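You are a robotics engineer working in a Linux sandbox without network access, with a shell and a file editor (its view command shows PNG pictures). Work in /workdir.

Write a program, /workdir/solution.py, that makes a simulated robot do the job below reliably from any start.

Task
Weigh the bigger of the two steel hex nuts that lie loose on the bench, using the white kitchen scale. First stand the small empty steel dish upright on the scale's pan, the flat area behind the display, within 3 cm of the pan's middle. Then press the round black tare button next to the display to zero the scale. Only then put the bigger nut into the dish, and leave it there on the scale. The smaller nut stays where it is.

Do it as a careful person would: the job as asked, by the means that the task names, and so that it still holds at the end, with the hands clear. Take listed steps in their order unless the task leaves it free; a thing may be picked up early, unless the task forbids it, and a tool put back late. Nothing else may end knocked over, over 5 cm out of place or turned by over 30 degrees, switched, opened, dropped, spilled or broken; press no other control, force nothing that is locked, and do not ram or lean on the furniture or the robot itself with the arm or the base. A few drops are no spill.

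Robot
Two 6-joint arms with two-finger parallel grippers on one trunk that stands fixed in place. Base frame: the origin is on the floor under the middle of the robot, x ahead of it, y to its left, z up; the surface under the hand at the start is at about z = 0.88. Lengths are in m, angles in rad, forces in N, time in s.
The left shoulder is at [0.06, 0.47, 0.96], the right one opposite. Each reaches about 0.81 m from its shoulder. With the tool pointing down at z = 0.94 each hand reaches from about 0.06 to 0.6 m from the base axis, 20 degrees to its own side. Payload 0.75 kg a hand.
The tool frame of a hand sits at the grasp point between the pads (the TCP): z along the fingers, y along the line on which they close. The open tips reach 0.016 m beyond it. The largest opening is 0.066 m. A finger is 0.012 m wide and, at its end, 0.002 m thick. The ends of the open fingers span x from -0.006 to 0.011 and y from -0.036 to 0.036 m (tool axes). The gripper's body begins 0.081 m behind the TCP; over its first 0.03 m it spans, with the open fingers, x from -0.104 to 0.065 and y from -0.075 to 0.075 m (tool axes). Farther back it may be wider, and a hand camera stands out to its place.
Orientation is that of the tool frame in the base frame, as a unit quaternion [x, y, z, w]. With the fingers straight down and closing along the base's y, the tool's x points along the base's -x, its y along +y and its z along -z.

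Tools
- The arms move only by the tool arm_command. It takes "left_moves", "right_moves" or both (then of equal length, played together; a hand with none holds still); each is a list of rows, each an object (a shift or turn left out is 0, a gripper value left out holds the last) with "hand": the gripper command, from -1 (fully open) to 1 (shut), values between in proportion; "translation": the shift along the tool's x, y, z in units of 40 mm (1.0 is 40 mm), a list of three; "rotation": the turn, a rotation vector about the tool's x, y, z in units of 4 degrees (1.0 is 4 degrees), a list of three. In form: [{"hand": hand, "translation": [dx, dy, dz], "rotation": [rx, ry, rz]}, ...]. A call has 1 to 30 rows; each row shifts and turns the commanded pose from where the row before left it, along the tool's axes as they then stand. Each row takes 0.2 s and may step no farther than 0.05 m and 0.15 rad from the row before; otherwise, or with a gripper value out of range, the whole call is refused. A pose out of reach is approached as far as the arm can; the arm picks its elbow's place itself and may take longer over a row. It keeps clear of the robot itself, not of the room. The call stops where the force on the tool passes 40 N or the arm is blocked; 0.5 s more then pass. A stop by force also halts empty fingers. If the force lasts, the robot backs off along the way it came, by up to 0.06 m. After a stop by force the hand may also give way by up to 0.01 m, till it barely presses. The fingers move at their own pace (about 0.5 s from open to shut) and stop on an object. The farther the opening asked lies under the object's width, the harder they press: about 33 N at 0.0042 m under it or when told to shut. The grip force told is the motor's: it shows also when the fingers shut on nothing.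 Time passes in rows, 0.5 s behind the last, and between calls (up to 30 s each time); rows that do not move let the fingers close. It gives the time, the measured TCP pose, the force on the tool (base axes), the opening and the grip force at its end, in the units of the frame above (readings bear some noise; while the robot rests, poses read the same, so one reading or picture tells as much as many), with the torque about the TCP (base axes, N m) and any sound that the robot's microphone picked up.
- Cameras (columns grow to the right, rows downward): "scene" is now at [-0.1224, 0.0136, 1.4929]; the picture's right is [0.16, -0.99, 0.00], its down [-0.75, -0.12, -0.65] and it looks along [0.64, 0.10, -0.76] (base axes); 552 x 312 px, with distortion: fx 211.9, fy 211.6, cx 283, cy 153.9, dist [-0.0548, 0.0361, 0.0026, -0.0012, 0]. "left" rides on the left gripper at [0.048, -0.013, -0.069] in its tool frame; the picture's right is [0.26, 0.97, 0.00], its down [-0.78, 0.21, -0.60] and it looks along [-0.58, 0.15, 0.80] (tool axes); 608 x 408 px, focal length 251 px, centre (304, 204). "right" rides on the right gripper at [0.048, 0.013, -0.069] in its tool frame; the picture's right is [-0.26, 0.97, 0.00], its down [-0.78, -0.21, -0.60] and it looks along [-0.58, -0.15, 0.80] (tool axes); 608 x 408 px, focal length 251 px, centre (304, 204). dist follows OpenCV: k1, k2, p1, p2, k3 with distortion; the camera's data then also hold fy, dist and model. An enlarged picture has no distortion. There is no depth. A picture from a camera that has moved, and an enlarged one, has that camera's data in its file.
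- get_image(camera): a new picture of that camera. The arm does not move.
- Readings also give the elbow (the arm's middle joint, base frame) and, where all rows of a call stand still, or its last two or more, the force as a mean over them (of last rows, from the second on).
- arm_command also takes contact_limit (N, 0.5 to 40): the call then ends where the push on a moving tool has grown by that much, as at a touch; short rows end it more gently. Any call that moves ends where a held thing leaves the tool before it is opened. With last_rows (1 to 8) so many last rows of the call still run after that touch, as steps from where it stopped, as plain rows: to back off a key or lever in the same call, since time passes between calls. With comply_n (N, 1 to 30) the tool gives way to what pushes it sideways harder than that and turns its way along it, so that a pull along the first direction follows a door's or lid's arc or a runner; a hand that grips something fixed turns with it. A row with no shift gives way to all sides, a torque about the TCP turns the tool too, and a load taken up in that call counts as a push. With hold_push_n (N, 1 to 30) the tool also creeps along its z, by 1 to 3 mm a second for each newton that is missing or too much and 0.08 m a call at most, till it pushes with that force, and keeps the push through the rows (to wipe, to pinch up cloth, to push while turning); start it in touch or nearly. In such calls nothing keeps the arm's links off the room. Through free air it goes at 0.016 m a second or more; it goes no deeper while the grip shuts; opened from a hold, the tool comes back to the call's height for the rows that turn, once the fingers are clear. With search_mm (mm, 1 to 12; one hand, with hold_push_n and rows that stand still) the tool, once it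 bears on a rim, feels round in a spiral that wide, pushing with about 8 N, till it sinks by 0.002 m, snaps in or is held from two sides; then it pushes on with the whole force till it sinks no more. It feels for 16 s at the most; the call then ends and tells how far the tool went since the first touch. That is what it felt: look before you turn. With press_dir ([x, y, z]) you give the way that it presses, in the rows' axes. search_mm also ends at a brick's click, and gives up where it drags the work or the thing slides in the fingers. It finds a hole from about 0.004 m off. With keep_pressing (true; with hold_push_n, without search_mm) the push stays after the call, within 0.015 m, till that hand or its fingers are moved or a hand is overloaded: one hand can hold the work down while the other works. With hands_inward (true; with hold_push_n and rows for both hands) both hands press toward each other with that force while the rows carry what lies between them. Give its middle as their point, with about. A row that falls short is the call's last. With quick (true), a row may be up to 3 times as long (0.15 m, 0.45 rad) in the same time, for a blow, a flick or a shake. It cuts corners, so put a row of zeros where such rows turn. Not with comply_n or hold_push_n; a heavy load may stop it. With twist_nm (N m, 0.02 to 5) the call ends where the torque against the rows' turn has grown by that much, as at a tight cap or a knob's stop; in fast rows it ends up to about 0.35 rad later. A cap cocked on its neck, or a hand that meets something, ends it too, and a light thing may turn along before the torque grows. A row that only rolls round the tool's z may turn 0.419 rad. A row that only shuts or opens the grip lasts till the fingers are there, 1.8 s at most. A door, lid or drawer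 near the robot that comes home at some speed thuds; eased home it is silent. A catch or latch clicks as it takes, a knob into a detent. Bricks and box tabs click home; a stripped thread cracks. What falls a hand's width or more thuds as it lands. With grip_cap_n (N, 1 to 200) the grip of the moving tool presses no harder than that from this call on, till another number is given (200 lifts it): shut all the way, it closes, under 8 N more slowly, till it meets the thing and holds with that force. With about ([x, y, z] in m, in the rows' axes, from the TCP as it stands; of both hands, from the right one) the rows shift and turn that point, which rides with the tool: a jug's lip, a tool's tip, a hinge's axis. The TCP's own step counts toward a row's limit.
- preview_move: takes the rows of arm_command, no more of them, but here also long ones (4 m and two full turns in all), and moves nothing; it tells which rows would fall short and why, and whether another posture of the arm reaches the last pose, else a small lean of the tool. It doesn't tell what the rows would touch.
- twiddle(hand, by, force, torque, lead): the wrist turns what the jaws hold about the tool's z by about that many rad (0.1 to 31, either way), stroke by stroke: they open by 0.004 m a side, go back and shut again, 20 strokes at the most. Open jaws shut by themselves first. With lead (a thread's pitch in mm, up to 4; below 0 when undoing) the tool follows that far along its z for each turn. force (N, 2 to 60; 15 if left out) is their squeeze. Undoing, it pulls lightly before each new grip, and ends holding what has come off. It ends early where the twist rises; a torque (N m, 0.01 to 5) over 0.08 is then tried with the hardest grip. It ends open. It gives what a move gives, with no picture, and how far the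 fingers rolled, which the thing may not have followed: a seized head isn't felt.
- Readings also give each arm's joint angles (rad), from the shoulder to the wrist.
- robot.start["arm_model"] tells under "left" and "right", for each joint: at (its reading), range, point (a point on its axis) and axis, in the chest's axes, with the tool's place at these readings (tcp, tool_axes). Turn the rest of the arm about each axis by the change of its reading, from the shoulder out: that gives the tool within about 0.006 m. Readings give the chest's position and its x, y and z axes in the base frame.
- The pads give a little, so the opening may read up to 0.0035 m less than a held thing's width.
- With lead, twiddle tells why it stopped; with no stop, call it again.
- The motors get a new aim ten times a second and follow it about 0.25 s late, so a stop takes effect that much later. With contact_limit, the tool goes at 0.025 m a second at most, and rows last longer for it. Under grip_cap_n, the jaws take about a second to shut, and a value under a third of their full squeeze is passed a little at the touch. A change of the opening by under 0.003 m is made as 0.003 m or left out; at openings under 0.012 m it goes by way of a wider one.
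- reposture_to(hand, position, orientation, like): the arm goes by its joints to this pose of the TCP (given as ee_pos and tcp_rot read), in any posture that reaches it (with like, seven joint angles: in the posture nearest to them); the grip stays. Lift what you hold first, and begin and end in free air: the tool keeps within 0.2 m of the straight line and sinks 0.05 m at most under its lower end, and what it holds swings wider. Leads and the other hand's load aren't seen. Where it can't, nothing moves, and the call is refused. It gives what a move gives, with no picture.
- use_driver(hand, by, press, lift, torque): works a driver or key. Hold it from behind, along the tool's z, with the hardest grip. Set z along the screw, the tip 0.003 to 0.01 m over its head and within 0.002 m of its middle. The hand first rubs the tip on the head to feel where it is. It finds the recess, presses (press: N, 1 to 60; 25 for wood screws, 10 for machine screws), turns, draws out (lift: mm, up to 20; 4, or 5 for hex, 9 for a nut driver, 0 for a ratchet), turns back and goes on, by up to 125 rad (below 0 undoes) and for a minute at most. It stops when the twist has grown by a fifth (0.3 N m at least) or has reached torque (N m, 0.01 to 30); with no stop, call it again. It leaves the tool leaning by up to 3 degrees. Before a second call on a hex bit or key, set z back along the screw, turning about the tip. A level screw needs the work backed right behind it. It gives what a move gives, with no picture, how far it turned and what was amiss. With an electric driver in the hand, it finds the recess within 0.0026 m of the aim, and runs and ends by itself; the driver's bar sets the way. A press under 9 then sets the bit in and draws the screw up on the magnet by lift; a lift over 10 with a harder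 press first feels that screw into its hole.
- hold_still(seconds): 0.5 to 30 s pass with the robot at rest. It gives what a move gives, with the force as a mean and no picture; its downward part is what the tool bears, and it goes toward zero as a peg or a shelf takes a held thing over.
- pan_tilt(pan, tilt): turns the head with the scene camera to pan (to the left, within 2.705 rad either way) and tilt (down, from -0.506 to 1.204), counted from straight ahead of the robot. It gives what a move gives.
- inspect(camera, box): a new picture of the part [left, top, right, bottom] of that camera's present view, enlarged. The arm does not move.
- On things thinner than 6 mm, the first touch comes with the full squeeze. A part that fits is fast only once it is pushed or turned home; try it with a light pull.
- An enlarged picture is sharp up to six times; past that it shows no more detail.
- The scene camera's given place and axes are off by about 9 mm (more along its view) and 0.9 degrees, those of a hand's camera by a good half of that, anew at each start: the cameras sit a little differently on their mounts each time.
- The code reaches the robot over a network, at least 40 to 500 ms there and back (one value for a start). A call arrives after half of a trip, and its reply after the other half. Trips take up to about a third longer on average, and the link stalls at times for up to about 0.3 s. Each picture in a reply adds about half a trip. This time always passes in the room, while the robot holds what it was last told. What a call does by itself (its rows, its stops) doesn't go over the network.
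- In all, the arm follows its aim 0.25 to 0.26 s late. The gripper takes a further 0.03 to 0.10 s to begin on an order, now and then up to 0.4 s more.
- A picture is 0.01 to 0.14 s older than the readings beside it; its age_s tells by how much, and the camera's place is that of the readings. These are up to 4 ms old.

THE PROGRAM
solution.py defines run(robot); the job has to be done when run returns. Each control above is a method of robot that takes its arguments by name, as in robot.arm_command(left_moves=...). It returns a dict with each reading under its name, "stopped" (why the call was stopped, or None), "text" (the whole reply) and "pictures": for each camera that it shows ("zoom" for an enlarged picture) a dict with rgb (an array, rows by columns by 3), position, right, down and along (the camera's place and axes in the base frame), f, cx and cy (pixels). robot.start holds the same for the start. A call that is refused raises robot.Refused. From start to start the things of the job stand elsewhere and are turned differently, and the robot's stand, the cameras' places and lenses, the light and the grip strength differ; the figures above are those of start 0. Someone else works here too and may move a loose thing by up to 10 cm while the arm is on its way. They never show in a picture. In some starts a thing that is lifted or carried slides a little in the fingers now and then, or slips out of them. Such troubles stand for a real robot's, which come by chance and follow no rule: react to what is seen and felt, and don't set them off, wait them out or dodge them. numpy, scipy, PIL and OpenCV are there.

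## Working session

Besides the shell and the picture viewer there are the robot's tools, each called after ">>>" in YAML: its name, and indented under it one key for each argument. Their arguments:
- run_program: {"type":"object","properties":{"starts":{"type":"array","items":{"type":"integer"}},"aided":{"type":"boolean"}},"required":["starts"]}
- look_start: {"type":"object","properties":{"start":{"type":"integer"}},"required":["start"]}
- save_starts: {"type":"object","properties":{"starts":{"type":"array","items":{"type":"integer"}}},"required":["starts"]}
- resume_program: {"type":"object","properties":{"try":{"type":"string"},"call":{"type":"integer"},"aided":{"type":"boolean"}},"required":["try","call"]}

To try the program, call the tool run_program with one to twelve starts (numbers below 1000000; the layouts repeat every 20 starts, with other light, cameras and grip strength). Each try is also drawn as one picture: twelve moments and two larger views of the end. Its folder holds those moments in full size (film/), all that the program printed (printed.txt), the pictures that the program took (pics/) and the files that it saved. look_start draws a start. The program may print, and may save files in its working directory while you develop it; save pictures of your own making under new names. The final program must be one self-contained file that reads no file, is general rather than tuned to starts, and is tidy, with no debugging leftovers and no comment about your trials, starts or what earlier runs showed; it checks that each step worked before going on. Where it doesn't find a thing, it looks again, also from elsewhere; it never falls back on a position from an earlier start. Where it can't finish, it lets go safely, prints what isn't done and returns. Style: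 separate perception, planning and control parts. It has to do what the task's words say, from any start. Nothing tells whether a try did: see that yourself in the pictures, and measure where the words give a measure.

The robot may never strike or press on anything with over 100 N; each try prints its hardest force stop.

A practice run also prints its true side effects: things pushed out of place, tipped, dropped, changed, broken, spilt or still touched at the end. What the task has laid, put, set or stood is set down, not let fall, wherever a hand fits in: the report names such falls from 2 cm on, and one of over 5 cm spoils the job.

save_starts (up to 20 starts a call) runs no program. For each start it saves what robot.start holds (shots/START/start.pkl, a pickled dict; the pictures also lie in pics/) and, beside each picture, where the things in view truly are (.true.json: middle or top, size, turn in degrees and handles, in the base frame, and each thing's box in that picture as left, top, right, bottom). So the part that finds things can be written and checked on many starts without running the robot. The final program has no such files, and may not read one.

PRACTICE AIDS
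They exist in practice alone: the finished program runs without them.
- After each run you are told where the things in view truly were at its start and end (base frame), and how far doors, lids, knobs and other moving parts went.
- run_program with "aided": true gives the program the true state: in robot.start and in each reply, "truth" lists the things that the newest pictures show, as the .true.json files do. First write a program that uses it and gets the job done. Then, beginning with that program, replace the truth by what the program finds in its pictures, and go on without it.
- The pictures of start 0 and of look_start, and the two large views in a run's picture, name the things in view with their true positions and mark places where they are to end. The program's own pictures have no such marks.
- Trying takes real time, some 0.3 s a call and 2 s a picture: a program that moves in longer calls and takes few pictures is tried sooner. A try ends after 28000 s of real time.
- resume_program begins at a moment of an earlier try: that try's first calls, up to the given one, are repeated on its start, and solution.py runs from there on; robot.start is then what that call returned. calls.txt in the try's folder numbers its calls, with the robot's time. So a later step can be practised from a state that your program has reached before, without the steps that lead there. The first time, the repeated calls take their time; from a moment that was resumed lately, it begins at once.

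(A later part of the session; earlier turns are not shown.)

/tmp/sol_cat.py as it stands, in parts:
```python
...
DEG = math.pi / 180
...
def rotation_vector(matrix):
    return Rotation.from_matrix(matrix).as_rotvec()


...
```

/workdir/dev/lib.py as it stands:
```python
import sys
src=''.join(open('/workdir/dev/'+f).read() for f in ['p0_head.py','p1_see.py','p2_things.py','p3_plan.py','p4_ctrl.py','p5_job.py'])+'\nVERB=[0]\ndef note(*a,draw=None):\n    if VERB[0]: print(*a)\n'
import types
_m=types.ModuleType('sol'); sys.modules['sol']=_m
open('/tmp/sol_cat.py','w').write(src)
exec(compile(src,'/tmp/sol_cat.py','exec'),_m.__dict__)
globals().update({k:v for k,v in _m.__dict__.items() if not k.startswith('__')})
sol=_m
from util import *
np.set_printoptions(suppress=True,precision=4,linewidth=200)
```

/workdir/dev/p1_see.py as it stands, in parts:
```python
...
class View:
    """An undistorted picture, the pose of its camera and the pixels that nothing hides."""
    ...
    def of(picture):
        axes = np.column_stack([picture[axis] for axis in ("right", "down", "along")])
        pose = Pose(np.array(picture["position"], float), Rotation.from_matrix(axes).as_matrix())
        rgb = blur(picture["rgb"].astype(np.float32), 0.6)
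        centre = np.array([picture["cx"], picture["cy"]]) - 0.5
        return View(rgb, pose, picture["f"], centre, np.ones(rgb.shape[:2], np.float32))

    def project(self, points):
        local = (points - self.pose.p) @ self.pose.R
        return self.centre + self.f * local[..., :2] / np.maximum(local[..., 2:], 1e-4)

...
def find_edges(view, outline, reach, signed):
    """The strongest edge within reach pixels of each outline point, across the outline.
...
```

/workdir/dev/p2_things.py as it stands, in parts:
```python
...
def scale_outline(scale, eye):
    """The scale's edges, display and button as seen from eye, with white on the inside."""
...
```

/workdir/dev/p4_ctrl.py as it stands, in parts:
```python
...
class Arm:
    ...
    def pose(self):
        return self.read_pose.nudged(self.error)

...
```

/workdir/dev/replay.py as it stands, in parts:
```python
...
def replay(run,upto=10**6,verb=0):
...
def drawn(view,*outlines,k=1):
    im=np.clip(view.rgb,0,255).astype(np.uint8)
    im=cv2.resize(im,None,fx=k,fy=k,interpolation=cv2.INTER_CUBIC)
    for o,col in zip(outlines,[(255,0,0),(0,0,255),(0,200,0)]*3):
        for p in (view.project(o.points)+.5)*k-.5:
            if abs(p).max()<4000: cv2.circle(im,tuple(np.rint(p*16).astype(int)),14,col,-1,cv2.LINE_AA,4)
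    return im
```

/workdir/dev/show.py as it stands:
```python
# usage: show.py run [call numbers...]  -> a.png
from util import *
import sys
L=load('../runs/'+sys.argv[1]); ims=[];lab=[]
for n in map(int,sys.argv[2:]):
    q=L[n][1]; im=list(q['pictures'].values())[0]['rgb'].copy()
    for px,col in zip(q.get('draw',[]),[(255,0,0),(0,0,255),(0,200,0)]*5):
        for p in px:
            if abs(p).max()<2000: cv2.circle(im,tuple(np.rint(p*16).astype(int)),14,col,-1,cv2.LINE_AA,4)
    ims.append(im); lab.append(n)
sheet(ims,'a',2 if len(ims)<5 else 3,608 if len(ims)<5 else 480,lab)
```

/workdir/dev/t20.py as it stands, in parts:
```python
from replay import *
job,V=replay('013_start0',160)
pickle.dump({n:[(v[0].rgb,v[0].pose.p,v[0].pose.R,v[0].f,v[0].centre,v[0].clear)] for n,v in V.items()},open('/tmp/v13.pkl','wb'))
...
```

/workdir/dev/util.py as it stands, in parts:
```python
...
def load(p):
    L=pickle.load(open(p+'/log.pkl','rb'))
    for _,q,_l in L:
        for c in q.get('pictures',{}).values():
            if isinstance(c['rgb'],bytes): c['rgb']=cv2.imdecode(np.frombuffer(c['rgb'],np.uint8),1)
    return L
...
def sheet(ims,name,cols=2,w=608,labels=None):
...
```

```bash
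cd /workdir && grep -v "smaller nut\|fit_scale" runs/014_start1/notes.txt | cut -c1-170 | grep -v " fix \|locate"
```

```text
[1 3s] move left [0.33 0.34 1.15] miss [ 2.5  1.8 -2.  -0.2  0.6  0.1] F [13.3, -6.8, 9.2] w 0.066 0.812 None
[2 6s] move right [ 0.33 -0.34  1.15] miss [ 0.9  1.4 -4.9  0.   0.3 -0.3] F [2.0, 0.8, -8.4] w 0.066 0.808 None
[10 7s] likely dish [(0.94, array([ 0.323, -0.242,  0.916])), (0.43, array([0.223, 0.369, 0.916])), (0.42, array([ 0.252, -0.502,  0.916]))]
[11 7s] fit dish 1.0 0.9 True [ 1.9 -0.1  0.1] [0.2 0.1 2.7]
[11 7s] likely bigger nut [(0.93, array([0.332, 0.215, 0.893])), (0.43, array([0.338, 0.313, 0.893])), (0.39, array([0.231, 0.062, 0.911]))]
[12 7s] fit bigger nut 1.0 1.0 True [0.3 0.5 0.2] [ 0.  -0.1  2.7]
[12 7s] LAYOUT scale [0.3234 0.0657 0.898 ] zero True dish [ 0.3252 -0.2416  0.9161] inf nut [0.332  0.2156 0.8934] small [0.344 0.317 0.888]
[12 7s] plan right 1.17 yaws 33 30 z [ 0.28  0.21 -0.94]
[13 19s] move right [ 0.3529 -0.2785  1.0016] miss [ 0.2 -0.3  3.5  0.1  0.2  0.6] F [0.7, 1.2, 6.9] w 0.028 0.639 None
[14 19s] fit dish 0.65 0.98 True [-0.1  0.5 -1. ] [-0.  -0.  -3.7]
[14 19s] seen [ 0.3254 -0.2422  0.9152] 29.0
[15 21s] move right [ 0.3507 -0.2807  0.9456] miss [-1.1  0.1  0.2  0.1 -0.1  0.1] F [0.2, 0.9, 7.8] w 0.028 0.58 None
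[16 21s] fit dish 0.58 0.93 True [ 1.9  1.  -0.6] [-0.  0. -0.]
[16 21s] seen [ 0.3257 -0.2413  0.9145] 29.0
[17 24s] move right [ 0.351  -0.2799  0.91  ] miss [ 1.1  0.1 -0.9 -0.   0.   0. ] F [1.4, 0.2, 7.3] w 0.028 0.556 None
[18 26s] grip 0.0 0.004 33.2
[19 28s] move right [ 0.351  -0.2799  0.9475] miss [-1.4 -0.7 -0.2  0.1 -0.1  0.5] F [0.2, 1.8, -10.7] w 0.004 0.58 None
[20 28s] fit dish 0.31 1.0 True [-0.3 -0.9  0.5] [-1.2  0.7  0.7]
[21 34s] move right [0.3666 0.0284 0.9483] miss [ 0.   0.5 -1.5 -0.5 -0.4 -0.3] F [-9.9, -15.0, -2.7] w 0.0036 0.904 None
[22 34s] on_scale 0.08 1.0 [-0.   4.6 -1.1] [ 0.57 -0.01 -0.05]
[22 34s] fit dish 0.31 1.0 True [-0.3 -0.2  1.6] [ 0.  -5.4  0.2]
[23 34s] on_scale 0.82 0.99 [ 0.4  0.1 -0.5] [-0.02  0.    0.04]
[24 37s] move right [0.3667 0.0285 0.9344] miss [ 0.8 -0.3 -0.1  0.3 -0.2 -0.3] F [-16.1, -20.2, -5.4] w 0.0036 0.921 None
[24 37s] expect [0.3667 0.0285 0.9314]
[25 40s] push 2.5 [ 1.8  2.3 -7.9  0.9 -0.3 -0.2] [0.3692 0.0304 0.9264] F [2.5, 3.3, 9.6] None
[26 41s] grip 0.021599999999999998 0.0216 0.1
[26 41s] released [0.3684 0.0291 0.9228]
[27 44s] move right [0.3684 0.0291 1.0128] miss [ 1.  -1.  -2.2 -0.3 -0.1 -0.1] F [-18.2, -23.0, -10.2] w 0.0216 0.968 None
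[28 48s] move right [ 0.33 -0.34  1.15] miss [ 5.3  1.4  1.5  0.4 -0.3  0.2] F [-0.1, 1.1, -7.4] w 0.0656 0.839 None
[32 48s] likely dish [(0.9, array([0.344, 0.072, 0.934])), (0.72, array([0.337, 0.072, 0.926])), (0.59, array([0.321, 0.069, 0.934]))]
[33 48s] fit dish 1.0 0.92 True [-0.5  0.2 -0. ] [ 0.2  0.  -0.1]
[33 48s] likely bigger nut [(0.93, array([0.332, 0.215, 0.893])), (0.43, array([0.338, 0.313, 0.893])), (0.41, array([0.231, 0.056, 0.911]))]
[34 48s] fit bigger nut 1.0 1.0 True [0.3 0.5 0.2] [ 0.  -0.1  2.7]
[34 48s] LAYOUT scale [0.3233 0.0657 0.898 ] zero False dish [0.3432 0.072  0.934 ] 0.0065 nut [0.332  0.2156 0.8934] small [0.344 0.317 0.888]
[34 48s] plan right 0.16 yaws 75 75 z [ 0.14  0.   -0.99]
[35 59s] move right [0.2391 0.0159 0.9974] miss [-5.5 -1.9  0.  -0.2 -0.1 -0.2] F [-8.0, -18.6, -5.8] w 0.0656 0.884 None
[36 59s] on_scale 0.78 0.97 [-0.7  0.9 -0.4] [-0.01 -0.2   0.18]
[37 62s] move right [0.2391 0.0159 0.9424] miss [ 1.6 -4.2  0.1 -0.1  0.1  0.3] F [0.6, 3.3, 7.1] w 0.0 0.857 None
[38 62s] on_scale 0.37 0.98 [ 0.5 -0.8  0.5] [-0.12  0.15  0.32]
[39 64s] move right [0.2391 0.0159 0.9214] miss [-1.2  0.7 -0.8 -0.1 -0.   0.1] F [2.2, 3.2, 5.9] w 0.0 0.85 None
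[40 66s] move right [0.2391 0.0159 0.9214] miss [-1.   0.2 -1.4 -0.1  0.1 -0.1] F [6.4, 17.8, 2.8] w 0.0 0.849 None
[41 67s] move right [0.2391 0.0159 0.9214] miss [ 0.7 -0.4 -1.2 -0.1  0.1 -0.1] F [2.8, 7.2, -6.8] w 0.0 0.85 None
[41 67s] expect [0.2391 0.0159 0.9174]
[42 70s] push 5 [ 0.5  1.2 -4.5  1.6 -0.5  0.1] [0.2403 0.0167 0.9157] F [4.9, 11.1, 11.7] None
[43 73s] move right [0.2403 0.0167 1.0057] miss [  1.2  -0.7 -17.4  -1.3   0.4  -0.1] F [-0.2, 0.3, -8.4] w 0.0 0.891 None
[44 77s] move right [ 0.33 -0.34  1.15] miss [ 1.9 -3.7 -0.1  0.9  0.6 -0.2] F [-11.7, -4.3, -11.6] w 0.066 0.837 None
[48 77s] likely dish [(0.86, array([0.294, 0.088, 0.934])), (0.7, array([0.29 , 0.089, 0.926])), (0.57, array([0.277, 0.085, 0.934]))]
[49 77s] fit dish 1.0 0.9 True [0.5 1.6 0. ] [ 0.2 -0.  -1.1]
[49 77s] likely bigger nut [(0.93, array([0.332, 0.215, 0.893])), (0.42, array([0.338, 0.313, 0.893])), (0.42, array([0.231, 0.062, 0.911]))]
[50 77s] fit bigger nut 1.0 1.0 True [0.3 0.5 0.2] [ 0.  -0.1  2.7]
[50 77s] LAYOUT scale [0.3234 0.0657 0.898 ] zero True dish [0.295  0.0892 0.934 ] 0.052 nut [0.332  0.2156 0.8934] small [0.344 0.317 0.888]
[50 77s] plan left 0.06 yaws -61 -75 z [ 0.    0.22 -0.98]
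[51 87s] move left [0.2577 0.0621 1.0186] miss [-2.2 -5.1 -0.  -0.1 -0.9 -0.4] F [-8.6, 21.8, -8.2] w 0.028 0.893 None
[52 87s] fit dish 0.92 0.92 True [ 1.4 -0.2  0.6] [ 0.  0. -0.]
[52 87s] seen [0.2945 0.0902 0.9346] -61.2
[53 90s] move left [0.2572 0.0631 0.9641] miss [-1.6  0.7 -0.4  0.1 -0.2 -0.2] F [8.6, -20.6, 2.5] w 0.028 0.834 None
[54 90s] fit dish 0.81 0.72 True [0.2 0.1 1.7] [-0.1 -0.1 -0. ]
[54 90s] seen [0.2938 0.0891 0.9364] -61.2
[55 93s] move left [0.2564 0.0621 0.9309] miss [-0.3  0.3  1.  -0.1  0.   0.2] F [1.5, -5.0, 6.7] w 0.028 0.818 None
[56 94s] grip 0.0 0.0036 33.1
[57 96s] move left [0.2564 0.0621 0.9466] miss [-0.8  0.3 -1.   0.4  0.3  0.3] F [-1.1, 3.0, -10.9] w 0.0036 0.828 None
[58 96s] fit dish 0.56 0.75 True [0.6 0.2 0.3] [ 0.9 -0.5 -0.5]
[59 99s] move left [0.2985 0.0474 0.9468] miss [-1.3 -0.4  1.4 -0.1  0.1 -0.2] F [-8.5, 16.3, -3.5] w 0.0036 0.858 None
[60 99s] on_scale 0.32 0.88 [2.7 0.7 0.9] [ 0.34  0.4  -0.57]
[60 99s] fit dish 0.57 0.29 True [-0.2 -0.2 -0.2] [-0.7 -3.8 -0. ]
[60 99s] fit dish 0.6 0.51 True [ 0.4 -0.4  0.9] [ -1.1 -10.2  -0.9]
[61 99s] on_scale 0.8 0.96 [ 0.1  0.1 -0.2] [-0.01 -0.    0.  ]
[62 102s] move left [0.2985 0.0474 0.9318] miss [ 0.5 -1.   8.7 -0.7 -1.1 -0.1] F [5.2, -12.3, 20.2] w 0.0036 0.848 None
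[62 102s] expect [0.2985 0.0474 0.9288]
[63 105s] push 2.5 [-0.5  0.4  0.   0.1  0.1  0.2] [0.2984 0.0468 0.9405] F [0.9, -3.9, 12.8] None
[64 107s] grip 0.021599999999999998 0.0216 0.2
[64 107s] released [0.2979 0.0467 0.9403]
[65 110s] move left [0.2979 0.0467 1.0303] miss [-1.  -0.3 -5.4  0.2  0.9 -0.1] F [-7.8, 16.1, -10.3] w 0.0216 0.906 None
[66 114s] move left [0.33 0.34 1.15] miss [ 0.6  0.5 -0.3  0.7 -0.3  0. ] F [-0.4, -0.6, -10.1] w 0.0656 0.817 None
[70 114s] likely dish [(0.87, array([0.341, 0.065, 0.934])), (0.71, array([0.334, 0.067, 0.926])), (0.56, array([0.321, 0.062, 0.934]))]
[71 114s] fit dish 1.0 0.9 True [0.3 1.1 0.1] [ 0.2 -0.   0.3]
[71 114s] likely bigger nut [(0.93, array([0.332, 0.215, 0.893])), (0.42, array([0.579, 0.031, 0.893])), (0.42, array([0.338, 0.313, 0.893]))]
[72 114s] fit bigger nut 1.0 1.0 True [0.3 0.5 0.2] [ 0.  -0.1  2.8]
[72 114s] LAYOUT scale [0.3234 0.0657 0.898 ] zero True dish [0.3409 0.0665 0.9341] 0.0009 nut [0.332  0.2156 0.8934] small [0.344 0.317 0.888]
[72 114s] plan right 0.16 yaws 75 75 z [ 0.14  0.   -0.99]
[73 125s] move right [0.2391 0.016  0.9974] miss [-8.8  5.9  2.8  0.1 -0.9  0.6] F [-7.8, -18.8, -6.3] w 0.066 0.899 None
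[74 125s] on_scale 0.81 0.98 [-2.5  0.9  0.6] [-0.11 -0.29 -0.09]
[75 127s] move right [0.2391 0.016  0.9424] miss [-0.5 -2.5 -0.2 -0.2 -0.2 -0.3] F [0.6, 3.2, 5.5] w 0.0 0.859 None
[76 127s] on_scale 0.36 1.0 [ 0.6 -0.2  0.6] [-0.04  0.16  0.43]
[77 130s] move right [0.2391 0.016  0.9214] miss [ 1.2  1.9 -0.4  0.1  0.1  0.2] F [1.7, 3.4, 6.1] w 0.0 0.853 None
[78 132s] move right [0.2391 0.016  0.9214] miss [ 0.9  0.4 -2.1 -0.1  0.3  0.2] F [7.2, 15.8, -2.3] w 0.0 0.852 None
[79 133s] move right [0.2391 0.016  0.9214] miss [-0.1 -0.6 -0.8 -0.2 -0.  -0.2] F [9.5, 20.6, -0.3] w 0.0 0.85 None
[79 133s] expect [0.2391 0.016  0.9174]
[80 136s] push 5 [ 0.  -0.1 -5.   1.3 -0.5 -0.2] [0.2389 0.0153 0.9156] F [6.4, 9.5, 11.7] None
[81 138s] move right [0.2389 0.0153 1.0056] miss [  0.    2.5 -16.1  -1.4   0.3   0.2] F [0.8, 1.6, -7.8] w 0.0 0.895 None
[82 142s] move right [ 0.33 -0.34  1.15] miss [ 0.  -3.2 -4.5  0.9  0.6  0.4] F [-10.6, -3.8, -10.8] w 0.066 0.829 None
[86 142s] likely dish [(0.87, array([0.341, 0.065, 0.934])), (0.71, array([0.334, 0.067, 0.926])), (0.55, array([0.321, 0.061, 0.934]))]
[87 142s] fit dish 1.0 0.93 True [0.3 1.1 0.1] [ 0.2 -0.  -0.5]
[87 142s] likely bigger nut [(0.93, array([0.332, 0.215, 0.893])), (0.41, array([0.338, 0.313, 0.893])), (0.41, array([ 0.575, -0.017,  0.893]))]
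[88 142s] fit bigger nut 1.0 1.0 True [0.3 0.5 0.2] [ 0.  -0.1  2.7]
[88 142s] LAYOUT scale [0.3234 0.0657 0.898 ] zero True dish [0.3409 0.0665 0.9341] 0.0008 nut [0.332  0.2156 0.8934] small [0.344 0.317 0.888]
[88 142s] plan left 0.11 yaws -27 -45 z [ 0.  0. -1.]
[89 151s] move left [0.3371 0.2129 0.9777] miss [ 1.1 -0.1  0.7 -0.   0.1 -0.1] F [1.2, -1.1, 5.8] w 0.0424 0.732 None
[90 151s] fit bigger nut 1.0 1.0 True [-0.3  0.4  0.9] [-0.   0.   0.4]
[90 151s] seen [0.3317 0.2158 0.8943] -26.9
[91 154s] move left [0.3368 0.2132 0.9236] miss [ 0.   0.2 -1.8  0.1  0.3 -0.2] F [2.1, -3.1, 6.6] w 0.0424 0.703 None
[92 154s] fit bigger nut 1.0 0.98 True [ 0.4  0.2 -0.8] [0.  0.  0.5]
[92 154s] seen [0.3319 0.2155 0.8935] -26.4
[93 157s] move left [0.337  0.213  0.8978] miss [ 0.1 -1.  -0.7  0.   0.   0.3] F [2.9, -2.9, 6.6] w 0.0424 0.69 None
[94 159s] grip 0.0 0.0288 33.2
[95 162s] move left [0.3395 0.1523 0.9311] miss [-1.5 -1.4 -0.4 -0.1  0.2  0.1] F [-12.6, 14.1, -5.2] w 0.0288 0.779 None
[96 162s] on_scale 0.19 0.92 [ 0.  -0.6  0.2] [-0.33 -0.04  0.09]
[97 165s] move left [0.345  0.0624 0.9651] miss [-0.3  4.7  3.2  0.2  0.1  0.1] F [-12.7, 19.1, -6.3] w 0.0288 0.906 None
[98 165s] fit dish 0.74 0.77 True [-1.4 -0.2  0.5] [ 0.  0. -0.]
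[99 168s] move left [0.3442 0.0613 0.9206] miss [ 1.3 -2.2 -1.2 -0.4 -0.2 -0.3] F [2.5, -4.9, 6.1] w 0.0288 0.88 None
[99 168s] expect [0.3442 0.0613 0.9176]
[100 171s] push 2.5 [ 0.5 -0.1 -0.7 -0.1 -0.2  0. ] [0.346  0.059  0.9187] F [0.7, -1.0, 8.1] None
[101 173s] grip 0.0368 0.0368 0.1
[101 173s] released [0.3462 0.0591 0.9187]
[102 176s] move left [0.3462 0.0591 1.0087] miss [-0.9 -1.3  1.3  0.1  0.3  0.2] F [-15.7, 23.0, -9.9] w 0.0368 0.938 None
[103 180s] move left [0.33 0.34 1.15] miss [-3.5 -0.5  3.8 -0.3 -0.2 -0.2] F [2.7, -2.6, -4.8] w 0.0656 0.821 None
[107 180s] likely dish [(0.87, array([0.341, 0.067, 0.934])), (0.72, array([0.334, 0.067, 0.926])), (0.43, array([0.223, 0.369, 0.916]))]
[108 180s] fit dish 1.0 0.94 True [ 0.3 -0.5  0.1] [ 0.2 -0.  -0.1]
[108 180s] likely bigger nut [(0.89, array([0.345, 0.065, 0.911])), (0.42, array([0.338, 0.313, 0.893])), (0.42, array([0.579, 0.031, 0.893]))]
[109 180s] fit bigger nut 1.0 0.92 True [-0.4  0.1  0.2] [-0.  -0.1  3.8]
[109 180s] LAYOUT scale [0.3234 0.0657 0.898 ] zero False dish [0.3409 0.0665 0.9341] 0.0008 nut [0.3444 0.0652 0.9114] small [0.344 0.317 0.888]
```

```bash
cd /workdir && grep -B8 TROUBLE runs/014_start0/notes.txt | cut -c1-170; grep "on_scale\|fit dish\|fit bigger" runs/014_start{0,2,4}/notes.txt | cut -c10-70 | awk '{printf "%s | ", $0; if (NR%2==0) print ""}'
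```

```text
[25 33s] fit bigger nut 1.0 1.0 True [-0.  -0.2  0.1] [-0.  -0.1 -3.5]
[25 33s] likely smaller nut [(0.86, array([0.43 , 0.258, 0.888])), (0.6, array([ 0.319, -0.047,  0.906])), (0.51, array([ 0.434, -0.246,  0.888]))]
[25 33s] LAYOUT scale [0.4118 0.0082 0.898 ] zero True dish [ 0.4253 -0.2236  0.9164] inf nut [0.457  0.2978 0.8933] small [0.43  0.258 0.888]
[25 33s] plan right 0.98 yaws 60 90 z [ 0.28 -0.21 -0.94]
[26 38s] move right [ 0.3872 -0.1976  1.002 ] miss [-4.2  0.8 -1.1 -0.4  0.1  0. ] F [1.3, -0.2, 7.4] w 0.0281 0.692 None
[27 38s] locate 28 31 [0.9 0.8 0.8] [0.15 0.24 0.12] [ 0.1  0.5  0.7 -0.3  0.4 -0.1] True
[27 38s] fix [ 0.6  4.5  5.4 -0.6  1.  -0.3]
[27 38s] fit dish 0.75 0.37 True [-1.9  2.2  0.7] [-0.1  0.   3.1]
[27 38s] TROUBLE the dish is no longer where it was
--
[88 126s] move left [0.458  0.2979 0.9285] miss [-0.2 -1.3  0.9 -0.1  0.2 -0.6] F [2.8, -2.0, 7.6] w 0.042 0.661 None
[89 126s] locate 19 25 [0.7 0.5 0.6] [0.23 0.16 0.15] [ 0.2  0.2 -0.8 -0.8  0.4 -0.6] True
[89 126s] fix [-0.5 -0.5 -2.5 -0.8  0.4 -0.6]
[89 126s] fit bigger nut 1.0 1.0 True [ 2.3  0.  -2.7] [-0.  0. -0.]
[89 126s] seen [0.4576 0.2999 0.8941] -63.8
[90 128s] move left [0.4588 0.2976 0.9008] miss [ 1.1 -0.3 -0.  -0.2 -0.1  0.2] F [3.5, 0.2, 6.6] w 0.042 0.645 None
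[91 130s] grip 0.0 0.0288 33.1
[92 133s] move left [0.4378 0.1019 0.9334] miss [ 37.4 121.2   1.    0.6  -0.4  -3.3] F [1.1, -0.9, 0.8] w 0.0 0.732 stopped in row 10 (left hand): the held thing left th
[92 133s] TROUBLE the left arm was stopped (stopped in row 10 (left hand): the held thing left the tool; the commanded pose is now the measured one)
start0/notes.txt:[11 6s] fit dish 1.0 0.57 True [-0.2  0.9 -0 | start0/notes.txt:[12 6s] fit dish 1.0 0.25 True [ 2.5 -0.9  0 | 
start0/notes.txt:[18 20s] fit dish 1.0 0.39 False [ 3.3  3.6  | start0/notes.txt:[18 20s] fit dish 1.0 0.61 False [ 0.5 -1.3  | 
start0/notes.txt:[23 30s] fit dish 0.78 1.0 True [0.2 0.4 0.4 | start0/notes.txt:[25 33s] fit bigger nut 1.0 1.0 True [-0.  - | 
start0/notes.txt:[27 38s] fit dish 0.75 0.37 True [-1.9  2.2  | start0/notes.txt:[33 42s] fit dish 1.0 0.38 True [-0.2  0.9   | 
start0/notes.txt:[34 42s] fit dish 1.0 0.24 True [ 2.3 -1.1   | start0/notes.txt:[35 42s] fit dish 1.0 0.18 False [-1.2  0.3  | 
start0/notes.txt:[41 54s] fit dish 1.0 0.24 False [-2.6 -2.4  | start0/notes.txt:[41 54s] fit dish 1.0 0.65 False [-0.1 -1.1  | 
start0/notes.txt:[41 54s] fit dish 1.0 0.44 False [ 0.8  2.6  | start0/notes.txt:[46 64s] fit dish 1.0 0.4 False [ 1.1 -0.5   | 
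start0/notes.txt:[46 64s] fit dish 0.74 0.96 True [0.9 0.2 0. | start0/notes.txt:[48 67s] fit bigger nut 1.0 1.0 True [-0.  - | 
start0/notes.txt:[50 71s] fit dish 0.61 1.0 True [0.9 0.3 0.4 | start0/notes.txt:[52 73s] fit dish 0.53 0.92 True [ 0.9  0.   | 
start0/notes.txt:[56 79s] fit dish 0.26 0.74 True [ 0.8 -1.   | start0/notes.txt:[58 83s] on_scale 0.08 1.0 [ 0.   3.8 -0.8]  | 
start0/notes.txt:[58 83s] fit dish 0.28 1.0 True [ 0.6 -0.3   | start0/notes.txt:[59 83s] on_scale 0.84 0.95 [ 0.3 -0.1 -0.3] | 
start0/notes.txt:[69 95s] fit dish 1.0 0.69 True [-0.7  0.3 - | start0/notes.txt:[70 95s] fit bigger nut 1.0 1.0 True [-0.  - | 
start0/notes.txt:[72 103s] on_scale 0.69 0.96 [-1.1  0.9 -0.9 | start0/notes.txt:[74 105s] on_scale 0.45 0.92 [-1.2  2.  -0.  | 
start0/notes.txt:[84 116s] fit dish 1.0 0.68 True [-0.8  0.3  | start0/notes.txt:[85 116s] fit bigger nut 1.0 1.0 True [-0.   | 
start0/notes.txt:[87 124s] fit bigger nut 1.0 1.0 True [-1.9  | start0/notes.txt:[89 126s] fit bigger nut 1.0 1.0 True [ 2.3  | 
start0/notes.txt:[99 139s] fit dish 1.0 0.68 True [-1.   0.3  | start0/notes.txt:[100 139s] fit bigger nut 1.0 1.0 True [ 0.2 | 
start0/notes.txt:[102 146s] fit bigger nut 1.0 0.97 True [-1. | start0/notes.txt:[104 148s] fit bigger nut 1.0 1.0 True [ 1.8 | 
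start0/notes.txt:[108 156s] on_scale 0.26 0.82 [ 0.2  0.5 -0. | start0/notes.txt:[110 159s] fit dish 0.67 0.69 True [-0.4  0. | 
start0/notes.txt:[120 171s] fit dish 1.0 0.68 True [-0.9  0.3 | start0/notes.txt:[121 171s] fit bigger nut 1.0 0.68 True [-0. | 
start0/notes.txt:[122 171s] fit bigger nut 1.0 0.27 False [1. | start0/notes.txt:[123 171s] fit bigger nut 1.0 0.35 True [-0. | 
start0/notes.txt:[125 178s] fit bigger nut 1.0 0.78 True [-0. | start2/notes.txt:[11 8s] fit dish 1.0 0.97 True [ 2.2 -0.9  0 | 
start2/notes.txt:[12 8s] fit bigger nut 1.0 1.0 True [ 0.4 -0 | start2/notes.txt:[14 19s] fit dish 0.64 0.98 True [-0.2  0.5  | 
start2/notes.txt:[16 21s] fit dish 0.6 0.23 False [-0.6 -1.5  | start2/notes.txt:[23 28s] fit dish 1.0 0.99 True [ 2.1 -0.6   | 
start2/notes.txt:[24 28s] fit bigger nut 1.0 1.0 True [ 0.4 - | start2/notes.txt:[26 37s] fit dish 0.64 0.98 True [ 0.5  0.2  | 
start2/notes.txt:[28 40s] fit dish 0.54 1.0 True [-0.   0.9   | start2/notes.txt:[32 46s] fit dish 0.22 0.69 True [-1.3 -0.2  | 
start2/notes.txt:[34 51s] on_scale 0.08 1.0 [ 0.  -2.7  0.4]  | start2/notes.txt:[34 51s] fit dish 0.25 1.0 True [-0.5 -1.2   | 
start2/notes.txt:[35 51s] on_scale 0.8 0.99 [ 0.1 -0.1 -0.2]  | start2/notes.txt:[45 65s] fit dish 1.0 0.94 True [-1.  -0.5   | 
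start2/notes.txt:[46 65s] fit bigger nut 1.0 1.0 True [ 0.4 - | start2/notes.txt:[48 76s] on_scale 0.42 0.98 [-0.9  0.2  1.9] | 
start2/notes.txt:[50 78s] on_scale 0.27 1.0 [-0.7 -0.5 -0.2]  | start2/notes.txt:[60 92s] fit dish 1.0 0.94 True [-0.9 -0.5 - | 
start2/notes.txt:[61 92s] fit bigger nut 1.0 1.0 True [ 0.4 - | start2/notes.txt:[63 102s] fit bigger nut 1.0 1.0 True [0.  0 | 
start2/notes.txt:[65 104s] fit bigger nut 1.0 1.0 True [-0.3  | start2/notes.txt:[69 112s] on_scale 0.3 0.9 [-1.1 -1.3 -2.1]  | 
start2/notes.txt:[71 116s] fit dish 0.72 0.73 True [-0.2  1.  | start2/notes.txt:[81 129s] fit dish 1.0 0.93 True [-0.9 -0.5  | 
start2/notes.txt:[82 129s] fit bigger nut 1.0 0.85 True [-0.2 | start4/notes.txt:[11 7s] fit dish 1.0 0.97 True [ 2.8 -0.7  0 | 
start4/notes.txt:[12 7s] fit bigger nut 1.0 1.0 True [0.3 0.3 | start4/notes.txt:[14 19s] fit dish 0.56 0.95 True [-2.2  1.   | 
start4/notes.txt:[16 22s] fit dish 0.67 0.79 True [-1.4 -0.4  | start4/notes.txt:[20 28s] fit dish 0.47 0.62 True [ 0.1 -0.4  | 
start4/notes.txt:[22 32s] on_scale 0.14 0.63 [ 1.  -0.   1.4] | start4/notes.txt:[22 32s] fit dish 0.46 0.73 True [ 0.5 -0.1  | 
start4/notes.txt:[23 32s] on_scale 0.86 0.99 [ 0.  -0.  -0.7] | start4/notes.txt:[33 46s] fit dish 1.0 0.9 True [-0.9  0.8 -0 | 
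start4/notes.txt:[34 46s] fit bigger nut 1.0 1.0 True [0.3 0. | start4/notes.txt:[36 55s] on_scale 0.39 1.0 [0.3 0.7 1.1] [-0 | 
start4/notes.txt:[38 57s] on_scale 0.28 1.0 [-0.4  0.  -0.3]  | start4/notes.txt:[47 69s] fit dish 1.0 0.89 True [-0.9  0.8 - | 
start4/notes.txt:[48 69s] fit bigger nut 1.0 1.0 True [0.3 0. | start4/notes.txt:[50 77s] fit bigger nut 1.0 1.0 True [-0.2   | 
start4/notes.txt:[52 79s] fit bigger nut 1.0 1.0 True [ 0.5   | start4/notes.txt:[56 87s] on_scale 0.22 0.93 [-0.7 -1.2 -0.9] | 
start4/notes.txt:[58 91s] fit dish 0.76 0.75 True [-0.  -0.6  | start4/notes.txt:[68 104s] fit dish 1.0 0.92 True [-0.9  0.7  | 
start4/notes.txt:[69 104s] fit bigger nut 1.0 0.82 True [0.6  | 
```

```bash
cd /workdir/dev && python show.py 014_start0 11 27 33 69 121 125 && cp a.png b.png && python show.py 014_start1 58 60 22 61; head -30 ../runs/014_start0/notes.txt | cut -c1-170
```

```text
[1 3s] move left [0.33 0.34 1.15] miss [ 0.4  1.  -3.1 -0.5  1.   0.2] F [2.5, -2.3, -6.2] w 0.066 0.81 None
[2 5s] move right [ 0.33 -0.34  1.15] miss [ 1.7 -1.6 -1.3  0.5  0.7 -0.1] F [4.0, 2.9, -3.9] w 0.066 0.812 None
[8 6s] fit_scale 1.0 0.84
[9 6s] locate 112 117 [0.9 0.9 0.4] [0.12 0.15 0.04] [ 0.6 -0.2 -0.3  0.8 -0.5 -0.5] True
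[9 6s] fix [13.4 -0.4 -2.9  3.4 -2.1 -2.1]
[10 6s] locate 91 98 [1.2 1.  0.5] [0.14 0.2  0.05] [ 0.9 -0.3  0.1 -0.4 -0.5  1. ] True
[10 6s] fix [17.8 -3.9  2.9 -1.6 -1.9  4.1]
[10 6s] likely dish [(0.89, array([ 0.427, -0.222,  0.916])), (0.58, array([ 0.398, -0.208,  0.916])), (0.36, array([0.306, 0.307, 0.916]))]
[11 6s] fit dish 1.0 0.57 True [-0.2  0.9 -0. ] [-0.1 -0.  -0.7]
[12 6s] fit dish 1.0 0.25 True [ 2.5 -0.9  0.2] [ 0.   0.  -0.1]
[13 13s] move left [0.3698 0.0081 1.028 ] miss [-3.7 -1.7  2.7  0.4 -0.7 -0.3] F [-15.3, 27.9, -12.9] w 0.066 0.965 None
[14 13s] locate 45 50 [0.5 0.6 0.3] [0.09 0.12 0.05] [ 0.6  0.1  0.1 -0.2 -0.  -0.1] True
[14 13s] fix [ 9.3  0.2  1.4 -0.7 -0.2 -0.4]
[14 13s] likely dish [(0.31, array([ 0.549, -0.008,  0.916])), (0.3, array([ 0.578, -0.019,  0.916])), (0.3, array([ 0.552, -0.094,  0.916]))]
[15 17s] move left [0.36  0.272 1.028] miss [-0.2  0.  -0.5 -0.6  0.3 -0.1] F [12.5, -10.7, 5.0] w 0.066 0.682 None
[16 17s] locate 82 94 [0.5 0.4 0.4] [0.07 0.12 0.04] [ 0.1  0.1 -0.   0.3  0.3 -0.3] True
[16 17s] fix [ 0.2  1.3 -1.   0.7  0.8 -0.9]
[16 17s] likely dish [(0.37, array([0.582, 0.153, 0.926])), (0.34, array([0.559, 0.17 , 0.916])), (0.26, array([0.553, 0.164, 0.926]))]
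[17 20s] move left [0.2   0.272 1.028] miss [ 1.5 -0.7  1.5 -0.3 -0.8  0.1] F [7.7, -10.4, 4.4] w 0.066 0.554 None
[18 20s] locate 90 91 [0.4 0.5 0.5] [0.07 0.1  0.06] [ 0.5  0.  -0.2 -0.3 -0.6  0.1] True
[18 20s] fix [ 5.  -0.5 -0.3 -0.6 -1.1  0.1]
[18 20s] likely dish [(0.56, array([0.372, 0.129, 0.926])), (0.44, array([0.555, 0.13 , 0.926])), (0.4, array([0.599, 0.157, 0.926]))]
[18 20s] fit dish 1.0 0.39 False [ 3.3  3.6 -3.6] [ 5.7  0.3 -0.2]
[18 20s] fit dish 1.0 0.61 False [ 0.5 -1.3  0.8] [ 0.1 -3.3  0. ]
[19 23s] move left [0.33 0.34 1.15] miss [ 1.5  1.3 -3.5 -0.4  0.7  0.1] F [-11.7, 4.8, -13.8] w 0.066 0.791 None
[20 26s] move right [ 0.3636 -0.0022  1.028 ] miss [-5.7  2.2 -1.1 -0.6 -0.6  0.2] F [-15.2, -26.1, -11.4] w 0.066 0.972 None
[21 26s] locate 40 47 [0.5 0.6 0.3] [0.1  0.12 0.05] [ 0.3  0.2 -0.   0.1  0.1  0.1] True
[21 26s] fix [ 4.   4.2 -0.3  0.6  0.3  0.3]
[21 26s] likely dish [(0.31, array([0.559, 0.103, 0.916])), (0.31, array([0.58 , 0.103, 0.926])), (0.31, array([ 0.575, -0.028,  0.916]))]
[22 30s] move right [ 0.36  -0.272  1.028] miss [ 1.4  1.5 -0.5  0.6  0.4  0.2] F [12.7, 9.3, 4.8] w 0.066 0.685 None
```

View /workdir/dev/b.png

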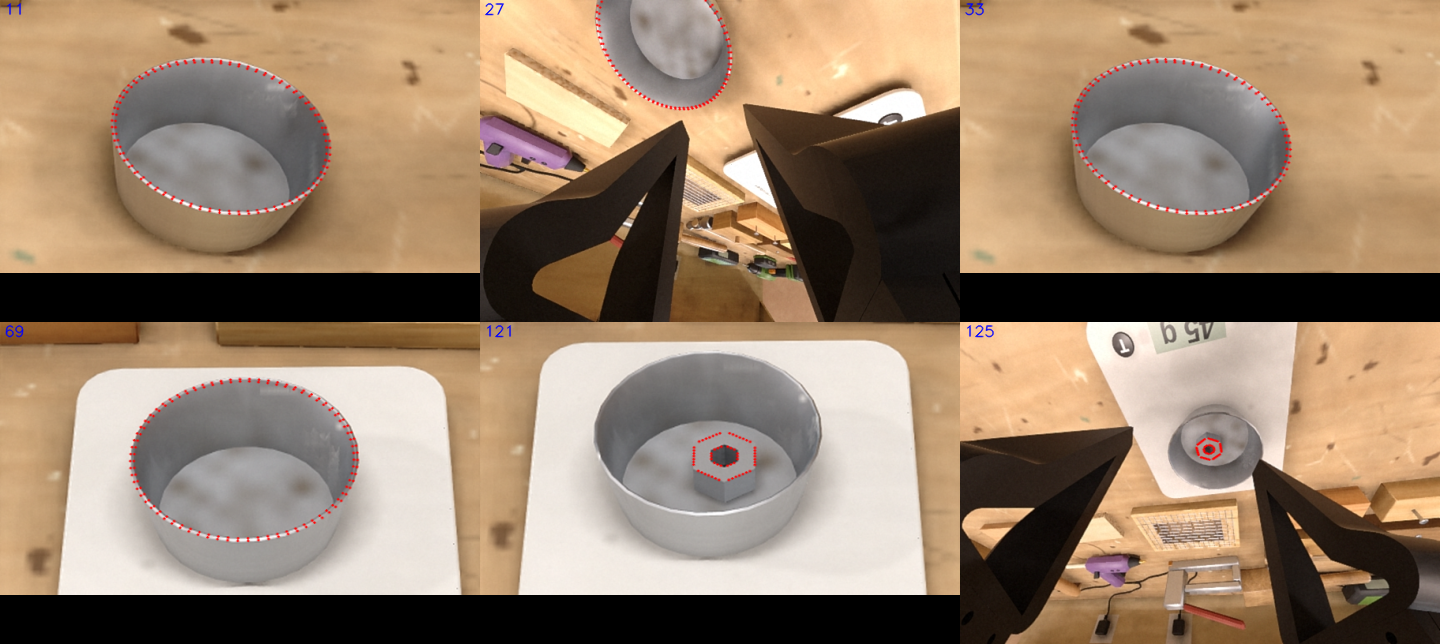

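View /workdir/dev/a.png

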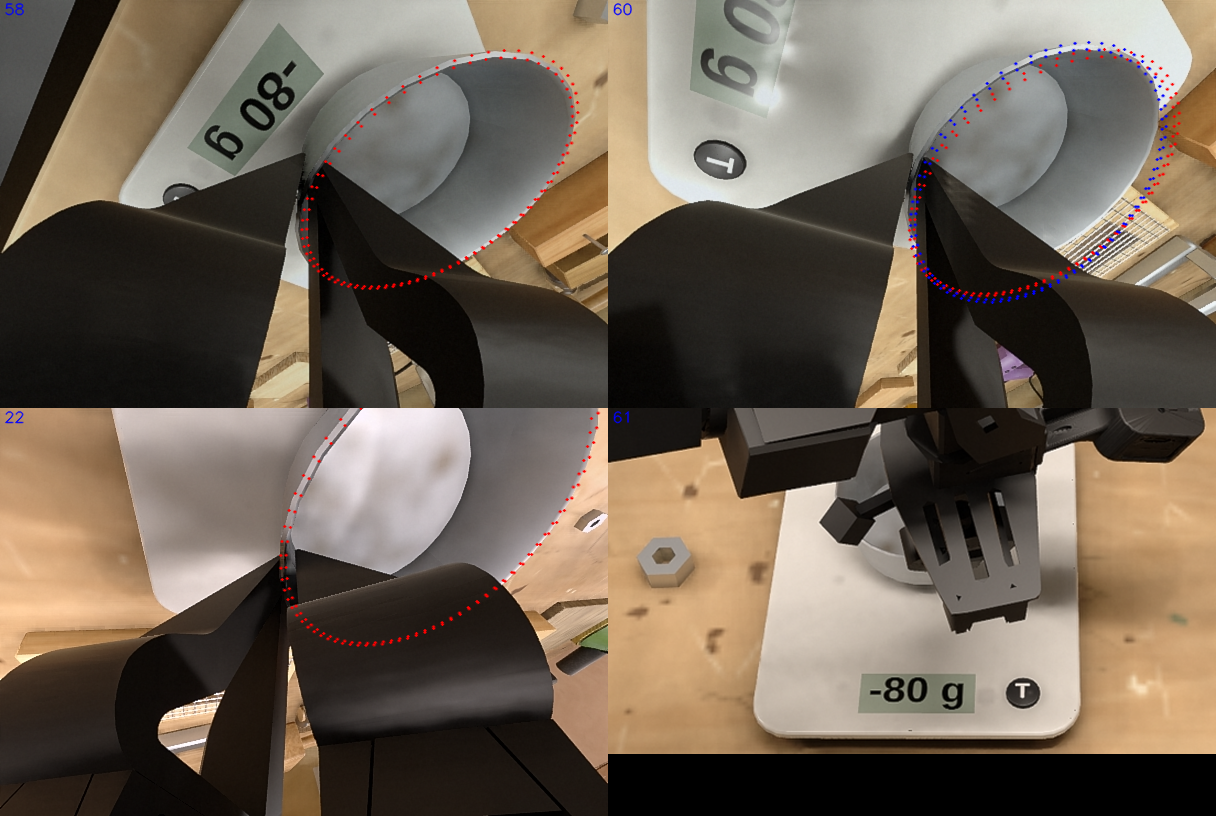

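```bash
cd /workdir/dev && cat > t21.py <<'E'
from replay import *
ims=[]
for run in ['013_start0','014_start0','014_start1','014_start2','014_start4']:
    L=load('../runs/'+run)
    job,V=replay(run,8)
    m=job.watch.head.mount
    p=L[8][1]['pictures']['zoom']
    print(run,np.array(p['position']),np.array(p['along']),p['f'],p['rgb'].shape,'mount',(m.p*1000).round(1),(rotation_vector(m.R)/DEG).round(2),job.watch.scale.p)
    v=View.of(p); v=replace(v,pose=v.pose@m)
    if run.endswith('0'): ims.append(drawn(v,scale_outline(job.watch.scale,v.pose.p),k=2))
    o=scale_outline(job.watch.scale,v.pose.p)
    found,normals,c=find_edges(v,o,3,True)
    print((np.sum((found-v.project(o.points))*normals,1)[:96].reshape(4,24)[:,::2]).round(1))
sheet(ims,'a',1,None)
E
python t21.py
```

```text
013_start0 [-0.1235 -0.0001  1.4901] [ 0.6225 -0.0008 -0.7826] 1382.6 (315, 552, 3) mount [ 0.1  0.5 13.8] [-0.69 -0.49  0.4 ] [0.3984 0.0105 0.898 ]
[[ 0.4  0.2  0.1  0.1  0.1  0.1  0.1 -0.  -0.3 -0.3 -0.2 -0.1]
 [-0.3  0.1  0.   0.1  0.1 -0.  -0.  -0.1 -0.  -0.1 -0.2 -0.1]
 [-2.5 -2.5 -2.5 -2.6 -2.6 -3.  -3.  -0.1 -0.1 -0.  -0.  -0. ]
 [-0.   0.1 -0.   0.   0.1 -0.  -0.3  0.   0.3 -0.   0.2 -0.2]]
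014_start0 [-0.1236  0.      1.4899] [ 0.6211  0.0001 -0.7838] 1411.8 (315, 552, 3) mount [ 0.   1.1 22. ] [ 0.05 -0.32  0.26] [0.4118 0.0082 0.898 ]
[[ 0.5  0.4  0.3  0.3  0.3  0.3 -0.2 -0.4 -0.4 -0.5 -0.5 -0.5]
 [ 0.3  0.4  0.4  0.2  0.2 -0.  -0.   0.  -0.1 -0.2 -0.4 -0.5]
 [-0.2 -0.2 -0.2 -0.2 -0.1 -0.1 -0.1 -0.1 -0.2 -0.2 -0.2 -0.2]
 [-0.  -0.2  0.3 -0.  -0.  -0.3  0.1  0.3  0.   0.3  0.1  0.4]]
014_start1 [-0.1224 -0.0001  1.4884] [ 0.6207 -0.001  -0.784 ] 1167.5 (315, 552, 3) mount [ -0.   -1.4 -33.7] [ 1.03  0.44 -0.36] [0.3234 0.0657 0.898 ]
[[-0.8 -0.8 -0.2 -0.2 -0.1 -0.1 -0.  -0.  -0.   0.1  0.1  0.4]
 [ 0.   0.   0.2  0.1 -0.1 -0.   0.1 -0.1  0.  -0.   0.  -0. ]
 [-0.2 -0.1 -0.1 -0.  -0.   0.   0.   0.1  0.   0.1  0.1  0.1]
 [ 0.3  0.   0.2 -0.   0.1  0.3  0.1  0.  -0.3 -0.1 -0.1 -0.4]]
014_start2 [-0.1235 -0.      1.49  ] [ 0.6219 -0.0002 -0.7831] 1223.2 (315, 552, 3) mount [ 0.  -0.3 -7.1] [-0.01 -0.18  0.15] [0.3309 0.0583 0.898 ]
[[ 0.   0.2 -0.2 -0.   0.1  0.2  0.   0.   0.1  0.2  0.3 -0. ]
 [ 0.1  0.   0.   0.1 -0.1 -0.3 -0.  -0.  -0.3 -0.1 -0.4 -0.1]
 [-0.4 -0.   0.  -0.   0.3  0.1  0.   0.3 -0.1  0.1  0.3 -0.1]
 [ 0.4  0.3 -0.   0.3  0.3  0.3 -0.  -0.  -0.  -0.  -0.1 -0.3]]
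014_start4 [-0.1236  0.      1.4899] [ 0.6206  0.0001 -0.7841] 1331.3 (315, 552, 3) mount [ 0.  -0.3 -6.7] [-0.12 -0.27  0.22] [0.376 0.103 0.898]
[[ 0.   0.  -0.  -0.1 -0.2  0.   0.1  0.  -0.   0.1  0.1  0.1]
 [ 0.  -0.   0.   0.  -0.  -0.   0.1 -0.1 -0.2 -0.1 -0.1 -0.2]
 [ 0.   0.1  0.1  0.4  0.2 -0.   0.4  0.4  0.1  0.2  0.5  0.3]
 [ 0.4  0.1  0.1  0.3  0.4  0.  -0.   0.  -0.3  0.   0.1 -0.3]]
```

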